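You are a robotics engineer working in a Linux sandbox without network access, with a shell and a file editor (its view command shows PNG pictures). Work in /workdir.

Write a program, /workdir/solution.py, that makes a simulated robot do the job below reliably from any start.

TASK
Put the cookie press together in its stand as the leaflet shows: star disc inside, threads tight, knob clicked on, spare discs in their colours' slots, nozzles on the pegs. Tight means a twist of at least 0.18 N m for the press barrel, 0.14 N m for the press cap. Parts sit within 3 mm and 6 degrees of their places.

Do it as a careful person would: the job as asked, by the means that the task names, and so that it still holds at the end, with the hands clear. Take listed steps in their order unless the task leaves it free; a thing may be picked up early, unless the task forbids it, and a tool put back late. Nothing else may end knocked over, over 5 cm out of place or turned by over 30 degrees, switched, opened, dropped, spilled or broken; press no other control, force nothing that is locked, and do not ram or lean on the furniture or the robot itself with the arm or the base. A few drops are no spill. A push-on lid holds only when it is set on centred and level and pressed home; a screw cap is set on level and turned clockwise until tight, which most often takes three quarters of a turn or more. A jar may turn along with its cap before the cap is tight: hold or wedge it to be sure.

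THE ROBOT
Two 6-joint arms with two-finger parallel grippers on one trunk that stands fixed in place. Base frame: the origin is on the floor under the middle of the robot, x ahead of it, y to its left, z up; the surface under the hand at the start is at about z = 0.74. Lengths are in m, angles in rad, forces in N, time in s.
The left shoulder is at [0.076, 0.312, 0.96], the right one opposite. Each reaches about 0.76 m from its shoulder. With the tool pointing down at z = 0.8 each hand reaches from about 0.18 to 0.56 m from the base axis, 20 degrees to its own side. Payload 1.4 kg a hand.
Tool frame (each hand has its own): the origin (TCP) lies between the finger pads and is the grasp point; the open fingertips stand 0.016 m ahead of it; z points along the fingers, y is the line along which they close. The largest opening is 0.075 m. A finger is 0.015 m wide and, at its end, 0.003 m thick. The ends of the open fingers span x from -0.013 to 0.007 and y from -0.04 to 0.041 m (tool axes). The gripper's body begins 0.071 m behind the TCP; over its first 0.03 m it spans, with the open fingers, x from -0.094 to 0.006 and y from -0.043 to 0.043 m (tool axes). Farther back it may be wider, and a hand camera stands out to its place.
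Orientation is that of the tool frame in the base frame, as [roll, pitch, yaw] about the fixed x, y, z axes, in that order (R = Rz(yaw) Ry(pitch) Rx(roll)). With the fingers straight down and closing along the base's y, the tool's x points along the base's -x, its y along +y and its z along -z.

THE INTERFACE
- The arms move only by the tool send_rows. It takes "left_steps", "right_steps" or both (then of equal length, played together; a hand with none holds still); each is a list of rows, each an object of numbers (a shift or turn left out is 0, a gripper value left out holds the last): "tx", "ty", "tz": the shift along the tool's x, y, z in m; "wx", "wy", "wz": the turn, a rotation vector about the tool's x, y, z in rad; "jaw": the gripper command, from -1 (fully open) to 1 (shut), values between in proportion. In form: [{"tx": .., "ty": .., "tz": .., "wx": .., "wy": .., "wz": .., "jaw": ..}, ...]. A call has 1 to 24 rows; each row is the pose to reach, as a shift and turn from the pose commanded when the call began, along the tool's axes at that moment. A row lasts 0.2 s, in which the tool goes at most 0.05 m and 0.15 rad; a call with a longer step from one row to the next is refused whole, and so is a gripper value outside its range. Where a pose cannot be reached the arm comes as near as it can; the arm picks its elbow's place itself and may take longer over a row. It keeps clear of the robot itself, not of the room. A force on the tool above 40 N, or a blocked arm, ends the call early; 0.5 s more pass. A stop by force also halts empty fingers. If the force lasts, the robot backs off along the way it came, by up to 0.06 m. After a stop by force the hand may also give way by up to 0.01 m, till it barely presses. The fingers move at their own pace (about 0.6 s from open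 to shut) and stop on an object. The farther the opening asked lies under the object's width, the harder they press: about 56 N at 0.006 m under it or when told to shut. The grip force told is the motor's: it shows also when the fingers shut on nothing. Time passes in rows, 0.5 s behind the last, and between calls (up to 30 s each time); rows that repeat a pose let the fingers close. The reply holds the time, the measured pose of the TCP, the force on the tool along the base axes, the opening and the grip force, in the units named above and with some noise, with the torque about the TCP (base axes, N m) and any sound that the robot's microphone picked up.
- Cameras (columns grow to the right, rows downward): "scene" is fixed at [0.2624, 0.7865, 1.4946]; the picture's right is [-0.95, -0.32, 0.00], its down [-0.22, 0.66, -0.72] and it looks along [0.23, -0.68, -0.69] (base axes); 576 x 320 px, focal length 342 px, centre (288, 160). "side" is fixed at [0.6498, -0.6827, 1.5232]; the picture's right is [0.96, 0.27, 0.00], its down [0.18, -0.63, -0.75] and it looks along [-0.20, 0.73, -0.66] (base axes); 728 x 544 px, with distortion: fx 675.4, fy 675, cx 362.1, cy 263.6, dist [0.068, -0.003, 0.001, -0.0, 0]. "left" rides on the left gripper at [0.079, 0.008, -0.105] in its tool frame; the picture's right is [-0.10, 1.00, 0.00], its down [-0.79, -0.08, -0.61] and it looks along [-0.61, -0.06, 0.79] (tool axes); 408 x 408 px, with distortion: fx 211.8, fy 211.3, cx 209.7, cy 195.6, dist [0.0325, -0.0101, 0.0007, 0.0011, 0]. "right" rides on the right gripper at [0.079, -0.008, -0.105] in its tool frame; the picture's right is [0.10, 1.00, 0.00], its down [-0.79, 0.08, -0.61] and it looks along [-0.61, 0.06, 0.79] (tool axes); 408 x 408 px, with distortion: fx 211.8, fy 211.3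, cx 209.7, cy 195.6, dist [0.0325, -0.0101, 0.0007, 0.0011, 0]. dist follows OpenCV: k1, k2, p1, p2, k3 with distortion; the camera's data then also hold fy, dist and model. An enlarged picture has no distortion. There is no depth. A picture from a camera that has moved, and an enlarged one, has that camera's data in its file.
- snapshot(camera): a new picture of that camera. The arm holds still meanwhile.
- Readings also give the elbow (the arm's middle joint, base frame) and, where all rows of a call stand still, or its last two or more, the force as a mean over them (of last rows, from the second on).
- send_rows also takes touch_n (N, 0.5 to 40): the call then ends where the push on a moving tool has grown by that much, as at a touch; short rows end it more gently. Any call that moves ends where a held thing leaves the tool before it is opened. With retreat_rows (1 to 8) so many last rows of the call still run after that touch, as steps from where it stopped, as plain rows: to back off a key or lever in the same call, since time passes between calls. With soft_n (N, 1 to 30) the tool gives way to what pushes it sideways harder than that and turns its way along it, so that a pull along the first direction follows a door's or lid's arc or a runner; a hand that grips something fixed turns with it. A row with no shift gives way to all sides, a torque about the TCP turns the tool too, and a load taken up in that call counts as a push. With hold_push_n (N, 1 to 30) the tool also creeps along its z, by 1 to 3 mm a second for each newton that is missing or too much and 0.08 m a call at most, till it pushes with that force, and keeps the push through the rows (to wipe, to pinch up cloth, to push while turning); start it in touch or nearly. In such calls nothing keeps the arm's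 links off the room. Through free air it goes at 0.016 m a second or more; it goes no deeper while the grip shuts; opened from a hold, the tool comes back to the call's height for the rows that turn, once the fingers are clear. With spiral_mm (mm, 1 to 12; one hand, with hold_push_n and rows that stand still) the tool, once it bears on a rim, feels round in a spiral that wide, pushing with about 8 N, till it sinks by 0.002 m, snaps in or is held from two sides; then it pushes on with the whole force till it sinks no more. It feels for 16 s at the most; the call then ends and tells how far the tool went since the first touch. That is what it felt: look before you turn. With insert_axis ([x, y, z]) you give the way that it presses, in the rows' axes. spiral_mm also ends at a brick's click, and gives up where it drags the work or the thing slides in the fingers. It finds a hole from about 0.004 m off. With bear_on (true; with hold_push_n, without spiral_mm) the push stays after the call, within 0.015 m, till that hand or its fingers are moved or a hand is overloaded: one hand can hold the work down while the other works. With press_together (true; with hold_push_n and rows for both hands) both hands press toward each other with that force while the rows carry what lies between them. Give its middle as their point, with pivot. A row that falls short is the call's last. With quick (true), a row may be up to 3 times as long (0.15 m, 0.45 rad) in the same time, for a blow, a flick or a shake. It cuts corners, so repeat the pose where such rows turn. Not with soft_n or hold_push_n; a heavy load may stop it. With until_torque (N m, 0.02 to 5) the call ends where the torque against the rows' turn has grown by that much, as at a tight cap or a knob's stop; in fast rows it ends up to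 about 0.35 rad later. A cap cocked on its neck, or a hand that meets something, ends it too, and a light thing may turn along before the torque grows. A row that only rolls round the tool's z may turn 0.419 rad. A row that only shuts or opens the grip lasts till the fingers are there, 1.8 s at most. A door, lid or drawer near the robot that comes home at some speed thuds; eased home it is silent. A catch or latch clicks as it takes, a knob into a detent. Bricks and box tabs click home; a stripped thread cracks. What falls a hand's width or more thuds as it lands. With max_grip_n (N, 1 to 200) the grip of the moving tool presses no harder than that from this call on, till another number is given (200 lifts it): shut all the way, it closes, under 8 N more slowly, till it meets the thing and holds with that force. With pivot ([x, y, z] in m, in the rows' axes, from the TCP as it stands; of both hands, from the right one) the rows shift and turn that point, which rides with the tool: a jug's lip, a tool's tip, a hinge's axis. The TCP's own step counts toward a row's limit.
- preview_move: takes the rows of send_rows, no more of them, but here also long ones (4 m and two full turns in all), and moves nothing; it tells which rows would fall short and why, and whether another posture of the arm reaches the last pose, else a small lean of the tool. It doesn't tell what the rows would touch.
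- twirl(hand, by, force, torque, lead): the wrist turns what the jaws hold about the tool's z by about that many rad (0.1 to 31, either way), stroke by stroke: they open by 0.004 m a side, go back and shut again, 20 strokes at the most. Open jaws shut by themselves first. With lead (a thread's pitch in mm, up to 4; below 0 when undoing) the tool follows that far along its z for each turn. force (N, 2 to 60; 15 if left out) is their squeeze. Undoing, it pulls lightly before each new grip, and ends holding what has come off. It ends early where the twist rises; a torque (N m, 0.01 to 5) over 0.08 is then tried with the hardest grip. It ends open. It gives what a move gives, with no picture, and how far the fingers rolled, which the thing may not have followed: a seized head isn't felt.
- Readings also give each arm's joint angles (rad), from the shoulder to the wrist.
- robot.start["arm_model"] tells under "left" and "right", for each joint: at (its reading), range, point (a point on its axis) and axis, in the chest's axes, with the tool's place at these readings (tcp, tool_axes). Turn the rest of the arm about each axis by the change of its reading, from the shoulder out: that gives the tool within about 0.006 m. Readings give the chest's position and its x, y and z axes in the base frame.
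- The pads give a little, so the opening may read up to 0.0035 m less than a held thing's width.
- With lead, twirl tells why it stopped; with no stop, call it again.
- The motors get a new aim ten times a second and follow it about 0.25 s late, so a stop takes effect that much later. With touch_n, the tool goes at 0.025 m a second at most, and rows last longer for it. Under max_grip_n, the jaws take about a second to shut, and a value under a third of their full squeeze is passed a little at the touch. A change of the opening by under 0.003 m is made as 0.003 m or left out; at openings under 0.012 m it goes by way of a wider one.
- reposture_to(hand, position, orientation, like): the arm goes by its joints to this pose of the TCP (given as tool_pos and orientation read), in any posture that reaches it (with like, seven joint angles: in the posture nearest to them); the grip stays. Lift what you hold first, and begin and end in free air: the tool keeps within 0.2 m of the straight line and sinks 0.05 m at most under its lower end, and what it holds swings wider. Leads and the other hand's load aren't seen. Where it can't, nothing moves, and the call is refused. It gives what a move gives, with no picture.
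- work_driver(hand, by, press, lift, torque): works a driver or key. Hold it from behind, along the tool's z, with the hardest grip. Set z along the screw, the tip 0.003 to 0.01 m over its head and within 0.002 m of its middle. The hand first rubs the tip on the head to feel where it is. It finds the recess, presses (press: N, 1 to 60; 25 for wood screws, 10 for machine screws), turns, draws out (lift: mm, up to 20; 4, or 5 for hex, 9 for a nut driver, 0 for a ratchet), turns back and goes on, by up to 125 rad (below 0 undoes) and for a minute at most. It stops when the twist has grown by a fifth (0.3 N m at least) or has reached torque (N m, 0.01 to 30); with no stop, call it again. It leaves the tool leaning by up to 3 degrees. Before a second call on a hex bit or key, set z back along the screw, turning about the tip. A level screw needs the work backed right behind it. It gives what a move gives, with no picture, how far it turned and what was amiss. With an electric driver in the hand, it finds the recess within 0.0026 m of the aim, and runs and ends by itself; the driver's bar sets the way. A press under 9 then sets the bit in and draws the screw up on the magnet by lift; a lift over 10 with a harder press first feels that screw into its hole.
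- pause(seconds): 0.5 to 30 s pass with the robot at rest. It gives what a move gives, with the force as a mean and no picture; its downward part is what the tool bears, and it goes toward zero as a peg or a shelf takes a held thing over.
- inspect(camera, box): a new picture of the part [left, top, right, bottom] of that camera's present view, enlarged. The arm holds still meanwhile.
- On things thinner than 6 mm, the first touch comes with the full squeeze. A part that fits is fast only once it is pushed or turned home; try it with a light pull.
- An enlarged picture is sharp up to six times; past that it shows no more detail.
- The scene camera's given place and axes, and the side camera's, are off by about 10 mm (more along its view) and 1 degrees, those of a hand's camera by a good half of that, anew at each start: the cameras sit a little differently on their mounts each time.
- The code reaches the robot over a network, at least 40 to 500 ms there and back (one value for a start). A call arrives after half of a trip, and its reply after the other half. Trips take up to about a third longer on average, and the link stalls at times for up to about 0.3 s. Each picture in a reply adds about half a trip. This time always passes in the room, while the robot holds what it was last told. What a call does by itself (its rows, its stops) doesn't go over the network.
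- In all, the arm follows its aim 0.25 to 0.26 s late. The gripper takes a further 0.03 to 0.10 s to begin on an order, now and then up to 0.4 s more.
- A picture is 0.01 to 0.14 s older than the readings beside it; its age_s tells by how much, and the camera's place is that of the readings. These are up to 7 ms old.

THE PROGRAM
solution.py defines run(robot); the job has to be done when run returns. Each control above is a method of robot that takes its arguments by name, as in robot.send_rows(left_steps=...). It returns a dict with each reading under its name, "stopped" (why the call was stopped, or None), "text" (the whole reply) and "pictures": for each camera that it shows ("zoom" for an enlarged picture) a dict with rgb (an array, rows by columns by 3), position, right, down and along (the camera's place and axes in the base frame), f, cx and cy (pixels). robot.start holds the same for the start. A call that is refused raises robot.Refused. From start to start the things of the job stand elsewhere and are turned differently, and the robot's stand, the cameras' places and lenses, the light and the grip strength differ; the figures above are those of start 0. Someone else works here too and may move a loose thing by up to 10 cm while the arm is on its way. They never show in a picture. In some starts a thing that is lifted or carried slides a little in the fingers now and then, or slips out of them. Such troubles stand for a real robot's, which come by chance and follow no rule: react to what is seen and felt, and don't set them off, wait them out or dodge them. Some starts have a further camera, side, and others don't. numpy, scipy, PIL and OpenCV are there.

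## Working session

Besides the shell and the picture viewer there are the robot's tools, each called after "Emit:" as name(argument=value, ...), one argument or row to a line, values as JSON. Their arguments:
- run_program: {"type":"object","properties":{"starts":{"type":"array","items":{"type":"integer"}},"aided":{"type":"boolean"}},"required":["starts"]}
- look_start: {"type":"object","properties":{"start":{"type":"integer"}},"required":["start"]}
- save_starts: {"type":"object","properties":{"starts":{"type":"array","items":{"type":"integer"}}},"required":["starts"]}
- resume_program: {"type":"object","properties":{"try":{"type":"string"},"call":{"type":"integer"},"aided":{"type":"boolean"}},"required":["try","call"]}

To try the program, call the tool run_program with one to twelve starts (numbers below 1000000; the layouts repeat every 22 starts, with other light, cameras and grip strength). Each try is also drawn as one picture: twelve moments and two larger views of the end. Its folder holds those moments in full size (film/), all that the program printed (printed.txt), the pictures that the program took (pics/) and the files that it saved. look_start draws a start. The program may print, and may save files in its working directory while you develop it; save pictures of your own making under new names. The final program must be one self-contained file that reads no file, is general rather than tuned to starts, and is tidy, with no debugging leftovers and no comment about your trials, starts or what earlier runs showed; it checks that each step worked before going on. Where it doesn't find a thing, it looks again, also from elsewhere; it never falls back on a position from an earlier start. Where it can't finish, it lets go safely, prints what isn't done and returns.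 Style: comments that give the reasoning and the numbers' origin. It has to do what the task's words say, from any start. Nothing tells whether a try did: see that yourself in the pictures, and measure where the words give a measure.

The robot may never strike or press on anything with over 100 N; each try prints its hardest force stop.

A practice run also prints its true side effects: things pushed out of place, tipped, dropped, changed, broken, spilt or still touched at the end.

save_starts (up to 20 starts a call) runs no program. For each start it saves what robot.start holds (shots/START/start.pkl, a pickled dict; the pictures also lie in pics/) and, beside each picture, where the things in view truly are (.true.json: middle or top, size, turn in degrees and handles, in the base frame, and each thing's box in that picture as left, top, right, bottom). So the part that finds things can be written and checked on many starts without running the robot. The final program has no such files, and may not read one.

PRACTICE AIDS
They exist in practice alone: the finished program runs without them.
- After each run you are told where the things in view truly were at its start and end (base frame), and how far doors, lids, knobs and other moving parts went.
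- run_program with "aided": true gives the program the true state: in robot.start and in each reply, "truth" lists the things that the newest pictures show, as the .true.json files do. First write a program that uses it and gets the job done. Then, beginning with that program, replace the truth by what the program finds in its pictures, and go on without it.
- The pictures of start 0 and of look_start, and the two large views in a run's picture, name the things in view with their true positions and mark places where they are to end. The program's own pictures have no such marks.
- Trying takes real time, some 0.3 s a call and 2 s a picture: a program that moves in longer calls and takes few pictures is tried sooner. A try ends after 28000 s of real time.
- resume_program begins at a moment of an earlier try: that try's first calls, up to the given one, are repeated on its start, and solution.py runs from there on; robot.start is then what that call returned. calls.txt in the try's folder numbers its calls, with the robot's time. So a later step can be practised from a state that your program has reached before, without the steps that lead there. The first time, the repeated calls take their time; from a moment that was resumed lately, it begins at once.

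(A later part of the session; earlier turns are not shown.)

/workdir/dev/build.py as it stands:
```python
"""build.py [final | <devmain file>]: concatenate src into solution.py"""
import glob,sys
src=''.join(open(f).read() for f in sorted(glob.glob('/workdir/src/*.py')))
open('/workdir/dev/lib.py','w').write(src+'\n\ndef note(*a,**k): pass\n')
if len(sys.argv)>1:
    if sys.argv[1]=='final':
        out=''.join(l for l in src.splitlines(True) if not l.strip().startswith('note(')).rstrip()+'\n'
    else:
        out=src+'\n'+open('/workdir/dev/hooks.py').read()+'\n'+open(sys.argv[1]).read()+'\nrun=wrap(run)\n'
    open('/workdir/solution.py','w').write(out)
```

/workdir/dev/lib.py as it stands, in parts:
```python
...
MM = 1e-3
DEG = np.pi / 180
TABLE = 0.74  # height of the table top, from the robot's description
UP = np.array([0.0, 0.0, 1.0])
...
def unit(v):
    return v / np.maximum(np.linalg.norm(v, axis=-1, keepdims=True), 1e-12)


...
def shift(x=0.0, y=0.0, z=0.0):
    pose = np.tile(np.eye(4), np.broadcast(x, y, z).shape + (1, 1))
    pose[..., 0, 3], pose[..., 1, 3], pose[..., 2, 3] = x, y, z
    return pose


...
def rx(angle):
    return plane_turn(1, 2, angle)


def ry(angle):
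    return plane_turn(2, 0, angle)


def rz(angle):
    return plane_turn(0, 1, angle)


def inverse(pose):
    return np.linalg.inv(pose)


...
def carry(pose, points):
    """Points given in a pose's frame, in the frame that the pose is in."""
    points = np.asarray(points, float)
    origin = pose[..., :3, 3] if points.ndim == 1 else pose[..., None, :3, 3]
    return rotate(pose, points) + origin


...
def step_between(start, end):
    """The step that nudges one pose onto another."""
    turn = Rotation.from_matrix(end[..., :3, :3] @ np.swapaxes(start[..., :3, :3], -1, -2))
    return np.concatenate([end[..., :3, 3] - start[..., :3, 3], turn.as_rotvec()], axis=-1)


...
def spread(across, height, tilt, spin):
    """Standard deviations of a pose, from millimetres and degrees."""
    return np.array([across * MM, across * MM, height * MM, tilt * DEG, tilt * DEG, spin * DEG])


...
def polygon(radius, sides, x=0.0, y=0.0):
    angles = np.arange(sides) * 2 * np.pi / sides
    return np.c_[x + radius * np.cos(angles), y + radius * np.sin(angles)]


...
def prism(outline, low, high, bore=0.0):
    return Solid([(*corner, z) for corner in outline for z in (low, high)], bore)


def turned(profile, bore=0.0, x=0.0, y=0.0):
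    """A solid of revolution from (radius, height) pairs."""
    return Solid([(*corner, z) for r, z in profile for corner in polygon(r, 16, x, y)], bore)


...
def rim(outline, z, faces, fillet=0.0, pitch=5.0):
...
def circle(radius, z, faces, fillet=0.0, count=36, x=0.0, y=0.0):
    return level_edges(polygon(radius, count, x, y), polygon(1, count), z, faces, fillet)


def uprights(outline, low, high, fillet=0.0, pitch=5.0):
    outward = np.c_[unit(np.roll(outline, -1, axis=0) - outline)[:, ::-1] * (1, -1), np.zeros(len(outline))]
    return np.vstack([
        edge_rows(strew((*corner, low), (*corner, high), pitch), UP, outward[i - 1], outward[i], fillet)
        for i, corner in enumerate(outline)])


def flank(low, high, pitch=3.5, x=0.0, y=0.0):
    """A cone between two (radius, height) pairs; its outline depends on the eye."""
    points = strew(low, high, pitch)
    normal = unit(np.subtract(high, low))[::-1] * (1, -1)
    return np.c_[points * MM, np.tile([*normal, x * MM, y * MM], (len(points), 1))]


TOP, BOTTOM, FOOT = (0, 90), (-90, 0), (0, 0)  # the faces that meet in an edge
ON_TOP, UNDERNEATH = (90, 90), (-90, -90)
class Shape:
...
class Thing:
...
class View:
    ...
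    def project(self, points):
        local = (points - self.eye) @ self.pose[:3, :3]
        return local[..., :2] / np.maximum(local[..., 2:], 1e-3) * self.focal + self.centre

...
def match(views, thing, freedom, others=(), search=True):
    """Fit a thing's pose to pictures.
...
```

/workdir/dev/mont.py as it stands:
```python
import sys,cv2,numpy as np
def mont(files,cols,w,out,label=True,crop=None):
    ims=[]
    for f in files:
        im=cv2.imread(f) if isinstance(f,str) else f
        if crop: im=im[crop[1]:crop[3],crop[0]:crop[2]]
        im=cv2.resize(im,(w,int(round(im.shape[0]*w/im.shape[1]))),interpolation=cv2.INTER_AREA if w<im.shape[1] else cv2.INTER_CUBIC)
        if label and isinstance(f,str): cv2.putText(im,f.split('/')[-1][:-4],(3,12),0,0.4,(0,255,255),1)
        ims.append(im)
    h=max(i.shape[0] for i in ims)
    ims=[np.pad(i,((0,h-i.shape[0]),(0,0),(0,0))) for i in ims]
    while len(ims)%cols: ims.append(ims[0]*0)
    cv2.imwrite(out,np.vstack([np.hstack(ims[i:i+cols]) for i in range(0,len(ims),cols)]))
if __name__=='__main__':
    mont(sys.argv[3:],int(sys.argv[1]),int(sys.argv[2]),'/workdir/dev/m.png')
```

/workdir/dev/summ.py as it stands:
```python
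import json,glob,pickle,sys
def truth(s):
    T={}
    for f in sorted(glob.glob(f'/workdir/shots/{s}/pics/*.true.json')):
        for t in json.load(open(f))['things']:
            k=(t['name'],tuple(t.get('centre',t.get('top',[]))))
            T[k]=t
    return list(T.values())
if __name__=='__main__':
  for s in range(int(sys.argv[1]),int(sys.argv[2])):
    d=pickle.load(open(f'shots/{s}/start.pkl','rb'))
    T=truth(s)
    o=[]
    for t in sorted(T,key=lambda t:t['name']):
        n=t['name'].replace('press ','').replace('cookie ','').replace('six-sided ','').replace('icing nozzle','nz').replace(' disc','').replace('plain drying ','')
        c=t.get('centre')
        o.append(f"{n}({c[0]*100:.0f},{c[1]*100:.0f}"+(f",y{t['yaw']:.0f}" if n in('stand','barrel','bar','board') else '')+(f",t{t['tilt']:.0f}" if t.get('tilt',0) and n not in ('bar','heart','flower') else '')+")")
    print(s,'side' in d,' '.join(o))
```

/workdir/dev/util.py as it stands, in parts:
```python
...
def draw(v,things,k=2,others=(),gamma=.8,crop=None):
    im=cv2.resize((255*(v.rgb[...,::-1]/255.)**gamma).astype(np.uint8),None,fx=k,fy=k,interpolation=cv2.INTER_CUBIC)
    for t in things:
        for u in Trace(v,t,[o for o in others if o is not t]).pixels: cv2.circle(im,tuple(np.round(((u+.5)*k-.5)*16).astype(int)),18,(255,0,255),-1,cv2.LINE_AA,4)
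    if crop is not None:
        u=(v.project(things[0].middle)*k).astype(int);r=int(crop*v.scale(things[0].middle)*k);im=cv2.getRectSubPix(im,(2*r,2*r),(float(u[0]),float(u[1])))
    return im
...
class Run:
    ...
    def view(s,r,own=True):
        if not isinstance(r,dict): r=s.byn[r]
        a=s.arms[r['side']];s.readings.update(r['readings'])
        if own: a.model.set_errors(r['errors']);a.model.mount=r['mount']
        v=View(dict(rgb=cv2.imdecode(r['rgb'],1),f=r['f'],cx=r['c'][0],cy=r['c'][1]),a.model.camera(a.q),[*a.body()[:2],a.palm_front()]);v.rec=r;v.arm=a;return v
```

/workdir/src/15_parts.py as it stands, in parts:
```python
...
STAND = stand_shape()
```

View /workdir/dev/m.png

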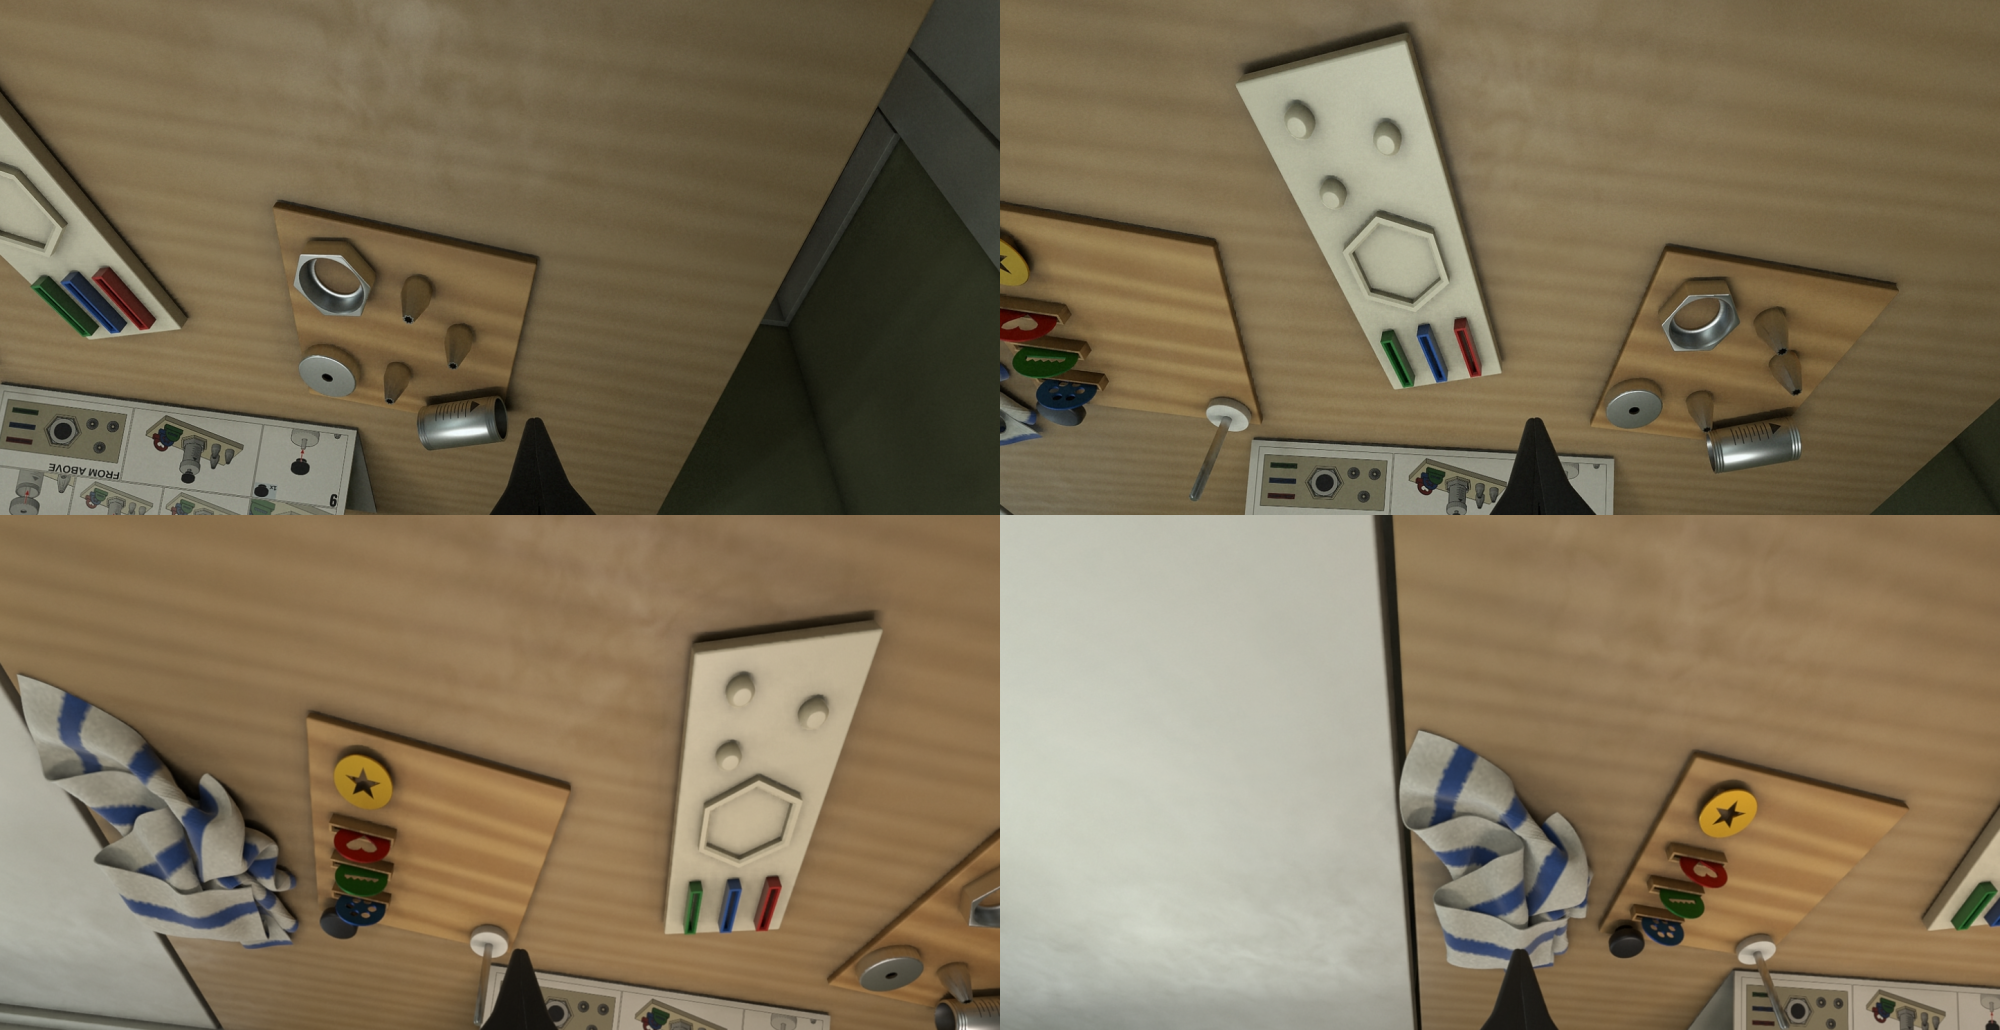

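```bash
cd /workdir/dev && cat >> ../src/15_parts.py <<'E'

HEXAGON = polygon(33.5, 6)
RING = Shape([prism(HEXAGON, 3, 20, bore=24.6), prism(HEXAGON, 0, 3, bore=19)],
             [rim(HEXAGON, 20, TOP), rim(HEXAGON, 0, BOTTOM), uprights(HEXAGON, 0, 20),
              circle(24.8, 20, ON_TOP), circle(19, 3, ON_TOP, count=24), circle(19, 0, UNDERNEATH, count=24)])
DISC = Shape([turned([(23.5, 0), (23.5, 2)])], [circle(23.5, 2, TOP, count=48), circle(23.5, 0, BOTTOM, count=48)])
NOZZLE = Shape([turned([(12, 0), (12, 14), (5, 42)])],
               [circle(12, 0, BOTTOM, count=24), circle(4.5, 42, ON_TOP, count=10)],
               [flank((12, 0), (12, 14)), flank((12, 14), (5, 42))])
BARREL = Shape([turned([(24, 0), (24, 85)], bore=21.5)],
               [circle(23.5, 85, TOP), circle(23.5, 0, BOTTOM), circle(21.5, 85, ON_TOP), circle(21.5, 0, UNDERNEATH)],
               [flank((23.5, 0), (23.5, 85))])
PLUNGER = Shape([turned([(20.5, 0), (20.5, 10)]), turned([(4, 8), (4, 113)])],
                [circle(20.5, 10, TOP), circle(20.5, 0, BOTTOM), circle(4, 113, TOP, count=10)],
                [flank((20.5, 0), (20.5, 10)), flank((4, 10), (4, 113))])
CAP = Shape([turned([(29, 0), (29, 17)])],
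            [circle(29, 17, TOP), circle(29, 0, BOTTOM), circle(5.3, 17, ON_TOP, count=12), circle(24.8, 0, UNDERNEATH)],
            [flank((29, 0), (29, 17))])
KNOB = Shape([turned([(19, 10), (19, 26)]), turned([(10, 0), (10, 11)])],
             [circle(19, 26, TOP, 4), circle(19, 10, BOTTOM, 4), circle(10, 0, BOTTOM, count=18)],
             [flank((19, 14), (19, 22)), flank((10, 0), (10, 10))])

E
cat > pt.py <<'E'
from util import *
SH={'ring':'RING','disc':'DISC','nozzle':'NOZZLE','barrel':'BARREL','plunger':'PLUNGER','cap':'CAP','knob':'KNOB'}
def true_thing(t,off=(0,0,0)):
    k=t['name'].split()[-1]
    if k=='stand': return Thing('stand',STAND,shift(*off)@shift(*t['centre'][:2],TABLE)@rz(t['yaw']*DEG))
    if k not in SH: return None
    s=getattr(lib,SH[k])
    R=rz(t['yaw']*DEG)@(rx(t['tilt']*DEG) if k=='disc' else ry(t['tilt']*DEG))
    return Thing(t['name'],s,shift(*off)@shift(*t['centre'])@R@shift(*-s.middle))
E
cat > t10.py <<'E'
from pt import *
r=Run(10);T=truth(2);ims=[]
want=sys.argv[1:]
for rec in r.views:
    if not isinstance(rec['tag'],tuple) or not any(w in rec['tag'][0] for w in want): continue
    t=[t for t in T if t.get('centre')==rec['tag'][1]][0];v=r.view(rec)
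    th=true_thing(t,(-.017,-.004,0))
    m=match([v],th,spread(5,1,1,4));m=match([v],m.thing,spread(2,.5,1,2),search=False)
    print(rec['n'],t['name'],round(m.score,2),m.count,step_between(th.pose,m.thing.pose)/spread(1,1,1,1))
    ims.append(draw(v,[m.thing],4,crop=max(t['size'])*.62))
mont(ims,min(3,len(ims)) if len(ims)!=4 else 2,650,'m.png')
E
python3 t10.py ring barrel cap
```

```text
81 six-sided press ring 0.66 126 [ 4.251 -1.911 -0.345  1.062 -0.417  0.307]
83 six-sided press ring 0.71 102 [ 1.478 -1.507 -0.817  0.446  0.485 -0.111]
97 press barrel 0.14 137 [ 2.711 -3.301 -0.407  0.045  0.16   0.443]
99 press barrel 0.09 80 [ 0.01   2.494 -0.009  0.007  0.024 -1.532]
101 press cap 0.68 74 [ 3.759 -1.549 -0.212 -0.367 -0.026  0.043]
103 press cap 0.71 48 [ 1.129 -3.321 -0.216 -0.009  0.118  0.   ]
```

View /workdir/dev/m.png

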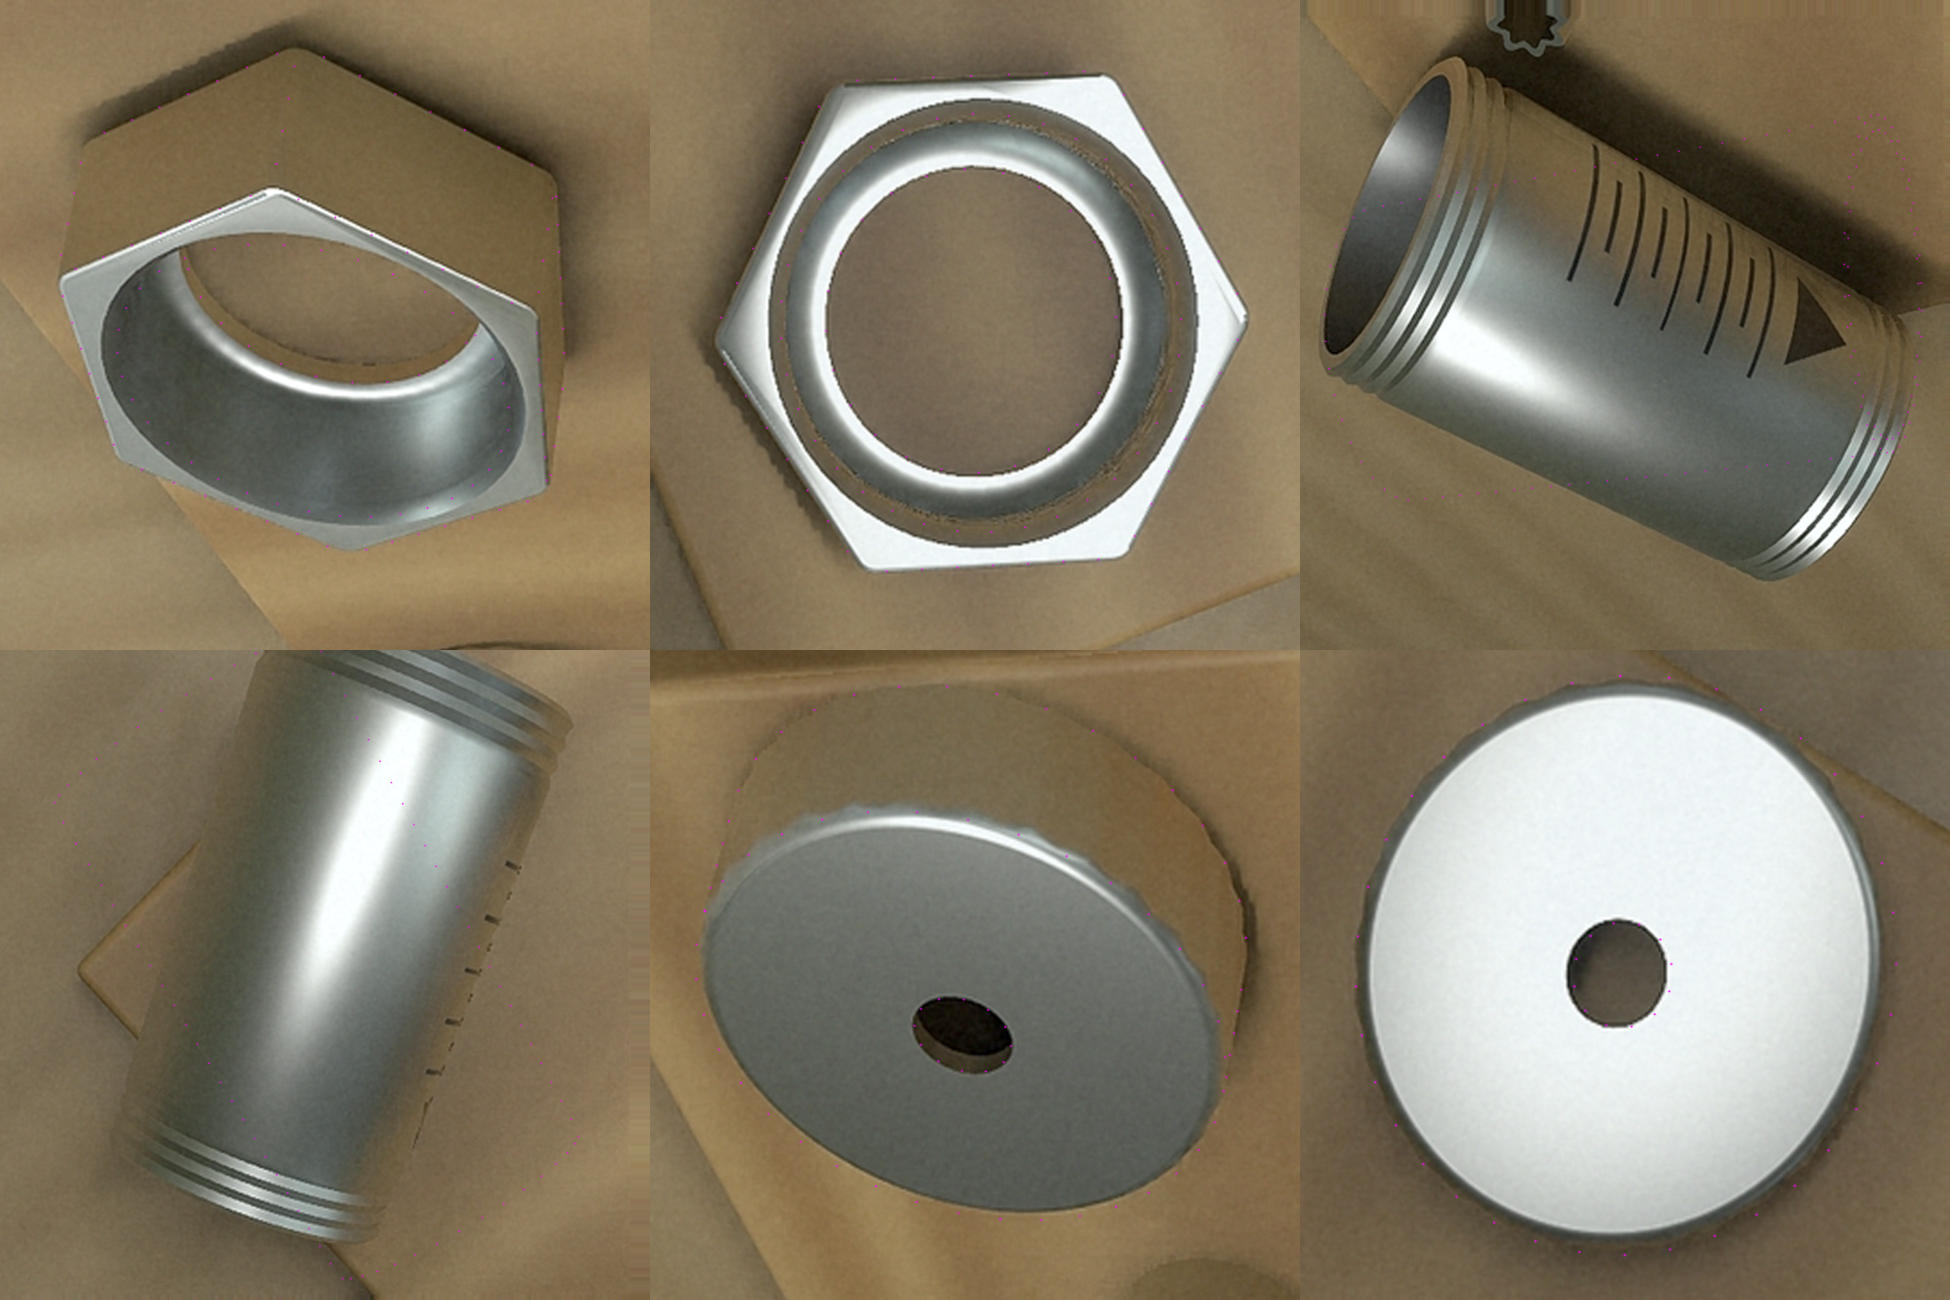

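```bash
cd /workdir/dev && sed -i 's/cv2.circle(im,tuple(np.round(((u+.5)\*k-.5)\*16).astype(int)),18,/cv2.circle(im,tuple(np.round(((u+.5)*k-.5)*16).astype(int)),int(12*k),/' util.py && sed -i "s/R=rz(t\['yaw'\]\*DEG)@(rx(t\['tilt'\]\*DEG) if k=='disc' else ry(t\['tilt'\]\*DEG))/R=rz(t['yaw']*DEG)@rx(t['tilt']*DEG)/" pt.py && cat >> pt.py <<'E'
def hough(v,th,rs,zs,side=None):
    gx,gy,g=v.slopes;a=np.linspace(0,2*np.pi,120,endpoint=False)
    e=carry(inverse(th.pose),v.eye)
    if side: a=np.arctan2(e[1],e[0])+np.linspace(-1.1,1.1,60)+(np.pi if side<0 else 0)
    R,Z,A=np.meshgrid(rs,zs,a);P=np.stack([R*np.cos(A),R*np.sin(A),Z],-1).reshape(-1,3)*MM;Tn=np.stack([-np.sin(A),np.cos(A),0*A],-1).reshape(-1,3)
    u=v.project(carry(th.pose,P));t=unit(v.project(carry(th.pose,P+1e-5*Tn))-u)
    u=u.astype(np.float32).reshape(len(zs),-1,2);t=t.reshape(len(zs),-1,2)
    X,Y=(cv2.remap(k,u[...,0],u[...,1],1) for k in(gx,gy))
    s=(np.abs(X*t[...,1]-Y*t[...,0])-np.abs(X*t[...,0]+Y*t[...,1])).clip(0)**.6
    return s.reshape(R.shape).mean(2)
def grid(im,r0,z1,k):
    im=im.copy()
    for r in range(int(r0),int(r0+im.shape[1]/k)+1):
        x=int((r-r0)*k);cv2.line(im,(x,0),(x,im.shape[0] if r%5==0 else 6),(110,110,110),1)
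        if r%5==0: cv2.putText(im,str(r),(x+2,20),0,.45,(255,255,255))
    for z in range(int(z1-im.shape[0]/k),int(z1)+1):
        y=int((z1-z)*k);cv2.line(im,(0,y),(im.shape[1] if z%5==0 else 6,y),(110,110,110),1)
        if z%5==0: cv2.putText(im,str(z),(8,y-2),0,.45,(255,255,255))
    return im
def hmap(vs,ths,r0,r1,z0,z1,side=None,k=16):
    rs=np.arange(r0,r1,.125)+.0625;zs=np.arange(z1,z0,-.125)-.0625
    H=[hough(v,t,rs,zs,side) for v,t in zip(vs,ths)];H=[(h/h.max())**1.5*255 for h in H]
    im=np.dstack([H[0],H[-1],H[0]]).astype(np.uint8)
    return grid(cv2.resize(im,None,fx=k/8,fy=k/8),r0,z1,k)
def section(v,th,r,z0,z1,k=16):
    e=carry(inverse(th.pose),v.eye);s=unit(np.cross(UP,e));R,Z=np.meshgrid(np.arange(-r,r,1/k),np.arange(z1,z0,-1/k))
    u=v.project(carry(th.pose,((R[...,None]*s+Z[...,None]*UP)*MM).reshape(-1,3))).reshape(*R.shape,2).astype(np.float32)
    im=cv2.remap(v.rgb[...,::-1].copy(),u[...,0],u[...,1],cv2.INTER_CUBIC).astype(float);m=np.median(im,(0,1));im=(128+(im-m)*2.5).clip(0,255).astype(np.uint8)
    return grid(im,-r,z1,k)
def fitted(r,n,T,fr=None):
    v=r.view(n);t=[t for t in T if t.get('centre')==v.rec['tag'][1]][0];th=true_thing(t,(-.015,-.006,0))
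    m=match([v],th,spread(5,.7,.5,6) if fr is None else fr);m=match([v],m.thing,spread(2,.3,.5,2),search=False)
    print(n,t['name'],round(m.score,2),m.count,step_between(th.pose,m.thing.pose)/spread(1,1,1,1));return v,m.thing
E
cat > t11.py <<'E'
from pt import *
r=Run(10);T=truth(2)
F=lambda *ns:zip(*[fitted(r,n,T) for n in ns])
ims=[hmap(*F(81,83),0,32,-5,35),hmap(*F(101,103),0,32,-5,35),hmap(*F(205,207),0,32,-5,35),hmap(*F(201,203),0,32,-5,35),hmap(*F(185,187),0,32,-15,25),hmap(*F(89,91),0,32,5,45)]
mont(ims,3,512,'m.png')
E
python3 t11.py; cp m.png m1.png; python3 t10.py barrel plunger knob
```

```text
81 six-sided press ring 0.65 126 [ 2.059 -0.043 -0.361  0.277 -0.157  0.221]
83 six-sided press ring 0.69 102 [-0.579  0.515 -0.159 -0.026 -0.017 -0.178]
101 press cap 0.65 74 [ 1.716  0.441 -0.043  0.153 -0.139 -0.004]
103 press cap 0.71 48 [-0.863 -1.301 -0.105 -0.004  0.027  0.   ]
205 press knob 0.56 22 [ 4.292 -2.818  0.169 -0.023  0.012 -0.   ]
207 press knob 0.98 40 [-0.64   0.015 -0.279 -0.02  -0.006  0.   ]
201 press plunger 0.74 123 [ 3.993 -0.786  0.525 -0.09  -0.228  0.004]
203 press plunger 0.9 104 [ 1.436 -1.735  0.15   0.598 -0.031  0.024]
185 star disc 0.93 70 [ 3.033  0.583 -0.049 -0.227  0.202  0.003]
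187 star disc 0.94 61 [-2.515  0.46  -0.275  0.054 -0.049 -0.001]
89 icing nozzle 0.66 45 [ 3.293 -1.424  0.141 -0.035 -0.015 -0.   ]
91 icing nozzle 0.65 25 [ 2.581  1.645  0.012  0.005 -0.042  0.   ]
97 press barrel 0.31 133 [11.652 -3.96   0.741 -0.9    0.138 11.512]
99 press barrel 0.29 72 [  9.179 -13.03   -0.055  -0.021   0.007   8.951]
201 press plunger 0.76 123 [ 5.629 -2.579  1.066 -0.217 -0.507  0.003]
203 press plunger 0.91 104 [ 3.431 -3.712  0.255  0.654 -0.014  0.004]
205 press knob 0.52 22 [ 6.014 -4.796  0.414 -0.09   0.054 -0.   ]
207 press knob 0.99 40 [ 1.356 -1.991 -0.537 -0.061 -0.007  0.   ]
```

View /workdir/dev/m1.png

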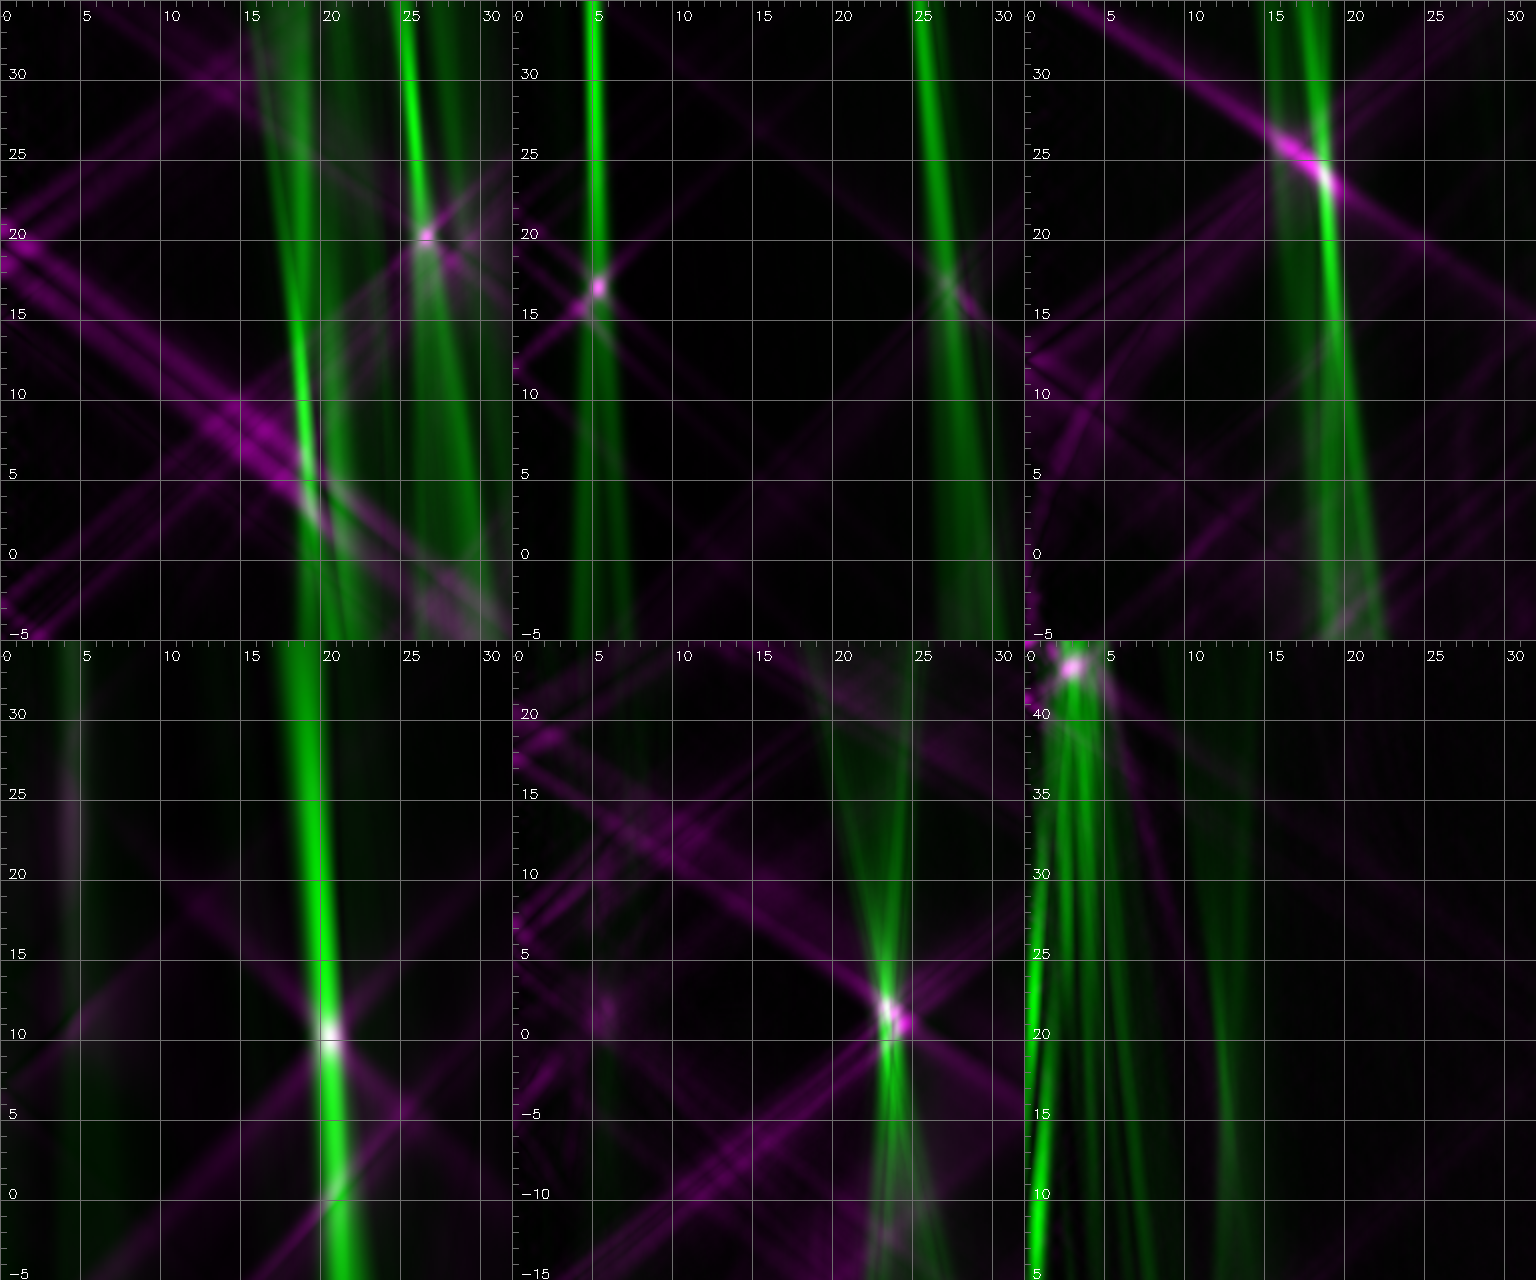

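View /workdir/dev/m.png

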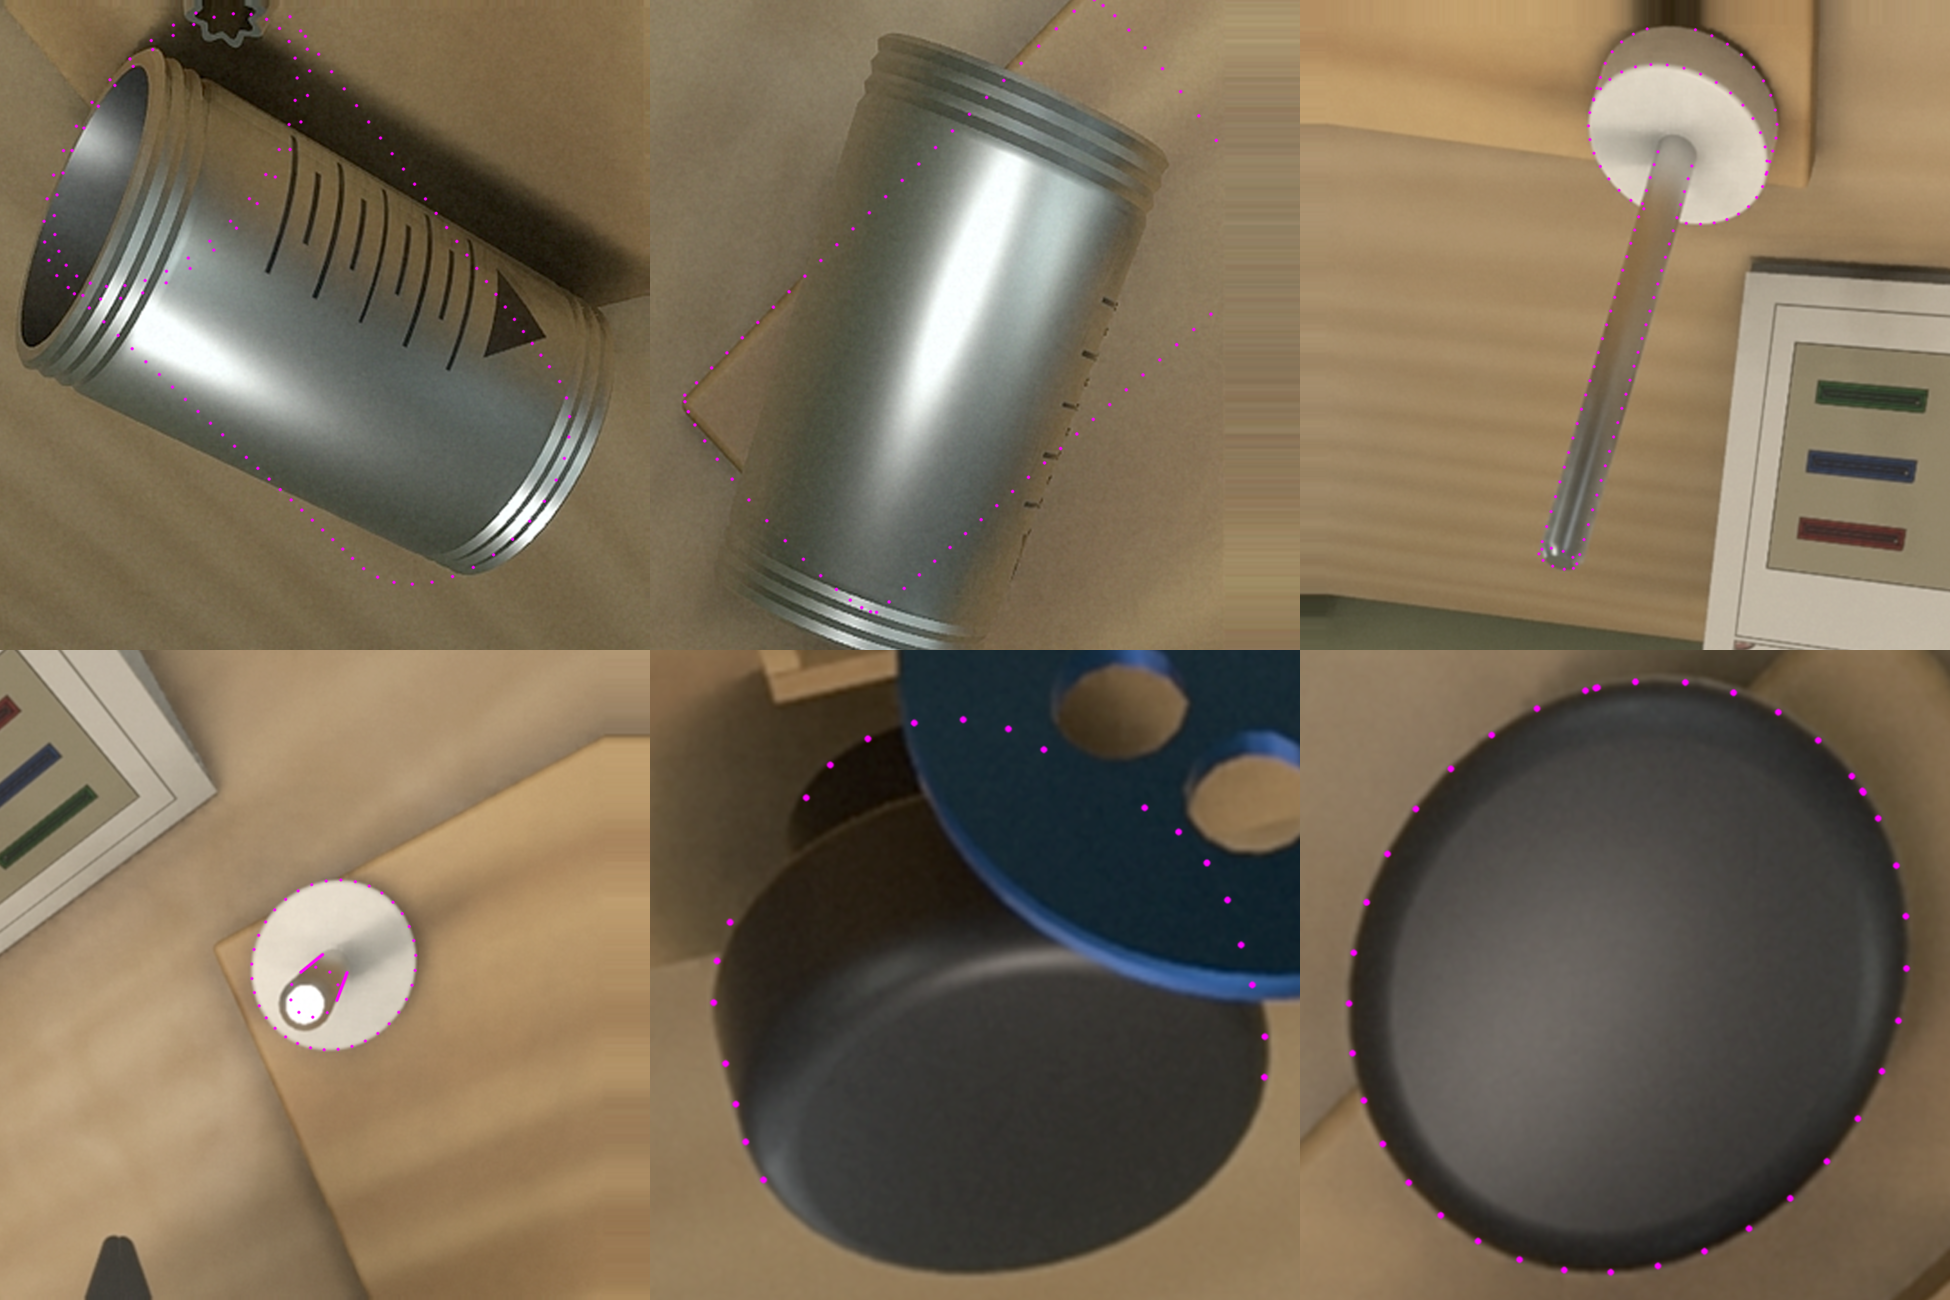

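```bash
cd /workdir/dev && cat > t11.py <<'E'
from pt import *
r=Run(10);T=truth(2)
t=[t for t in T if 'barrel' in t['name']][0]
vs=[r.view(97),r.view(99)]
ms=[]
for y in range(0,180,10):
    th=true_thing({**t,'yaw':y},(-.013,-.006,0));ms.append(match(vs,th,spread(4,1,.5,5)))
m=max(ms,key=lambda m:m.score);print(m.score,m.thing.axis)
ths=[match([v],m.thing,spread(2,1,.5,1)).thing for v in vs]
ims=[section(v,t,30,-5,90,10) for v,t in zip(vs,ths)]+[hmap(vs,ths,10,35,-5,90,1,10)]
for n in (89,93):
    ims.append(section(*fitted(r,n,T),15,-10,53.33,15)[:950])
cv2.imwrite('m.png',np.hstack(ims))
E
python3 t11.py
```

```text
0.5874661316353552 [ 0.334 -0.943 -0.002]
89 icing nozzle 0.66 45 [ 3.293 -1.424  0.141 -0.035 -0.015 -0.   ]
93 icing nozzle 0.73 45 [ 3.722  0.061  0.09  -0.182  0.108  0.009]
```

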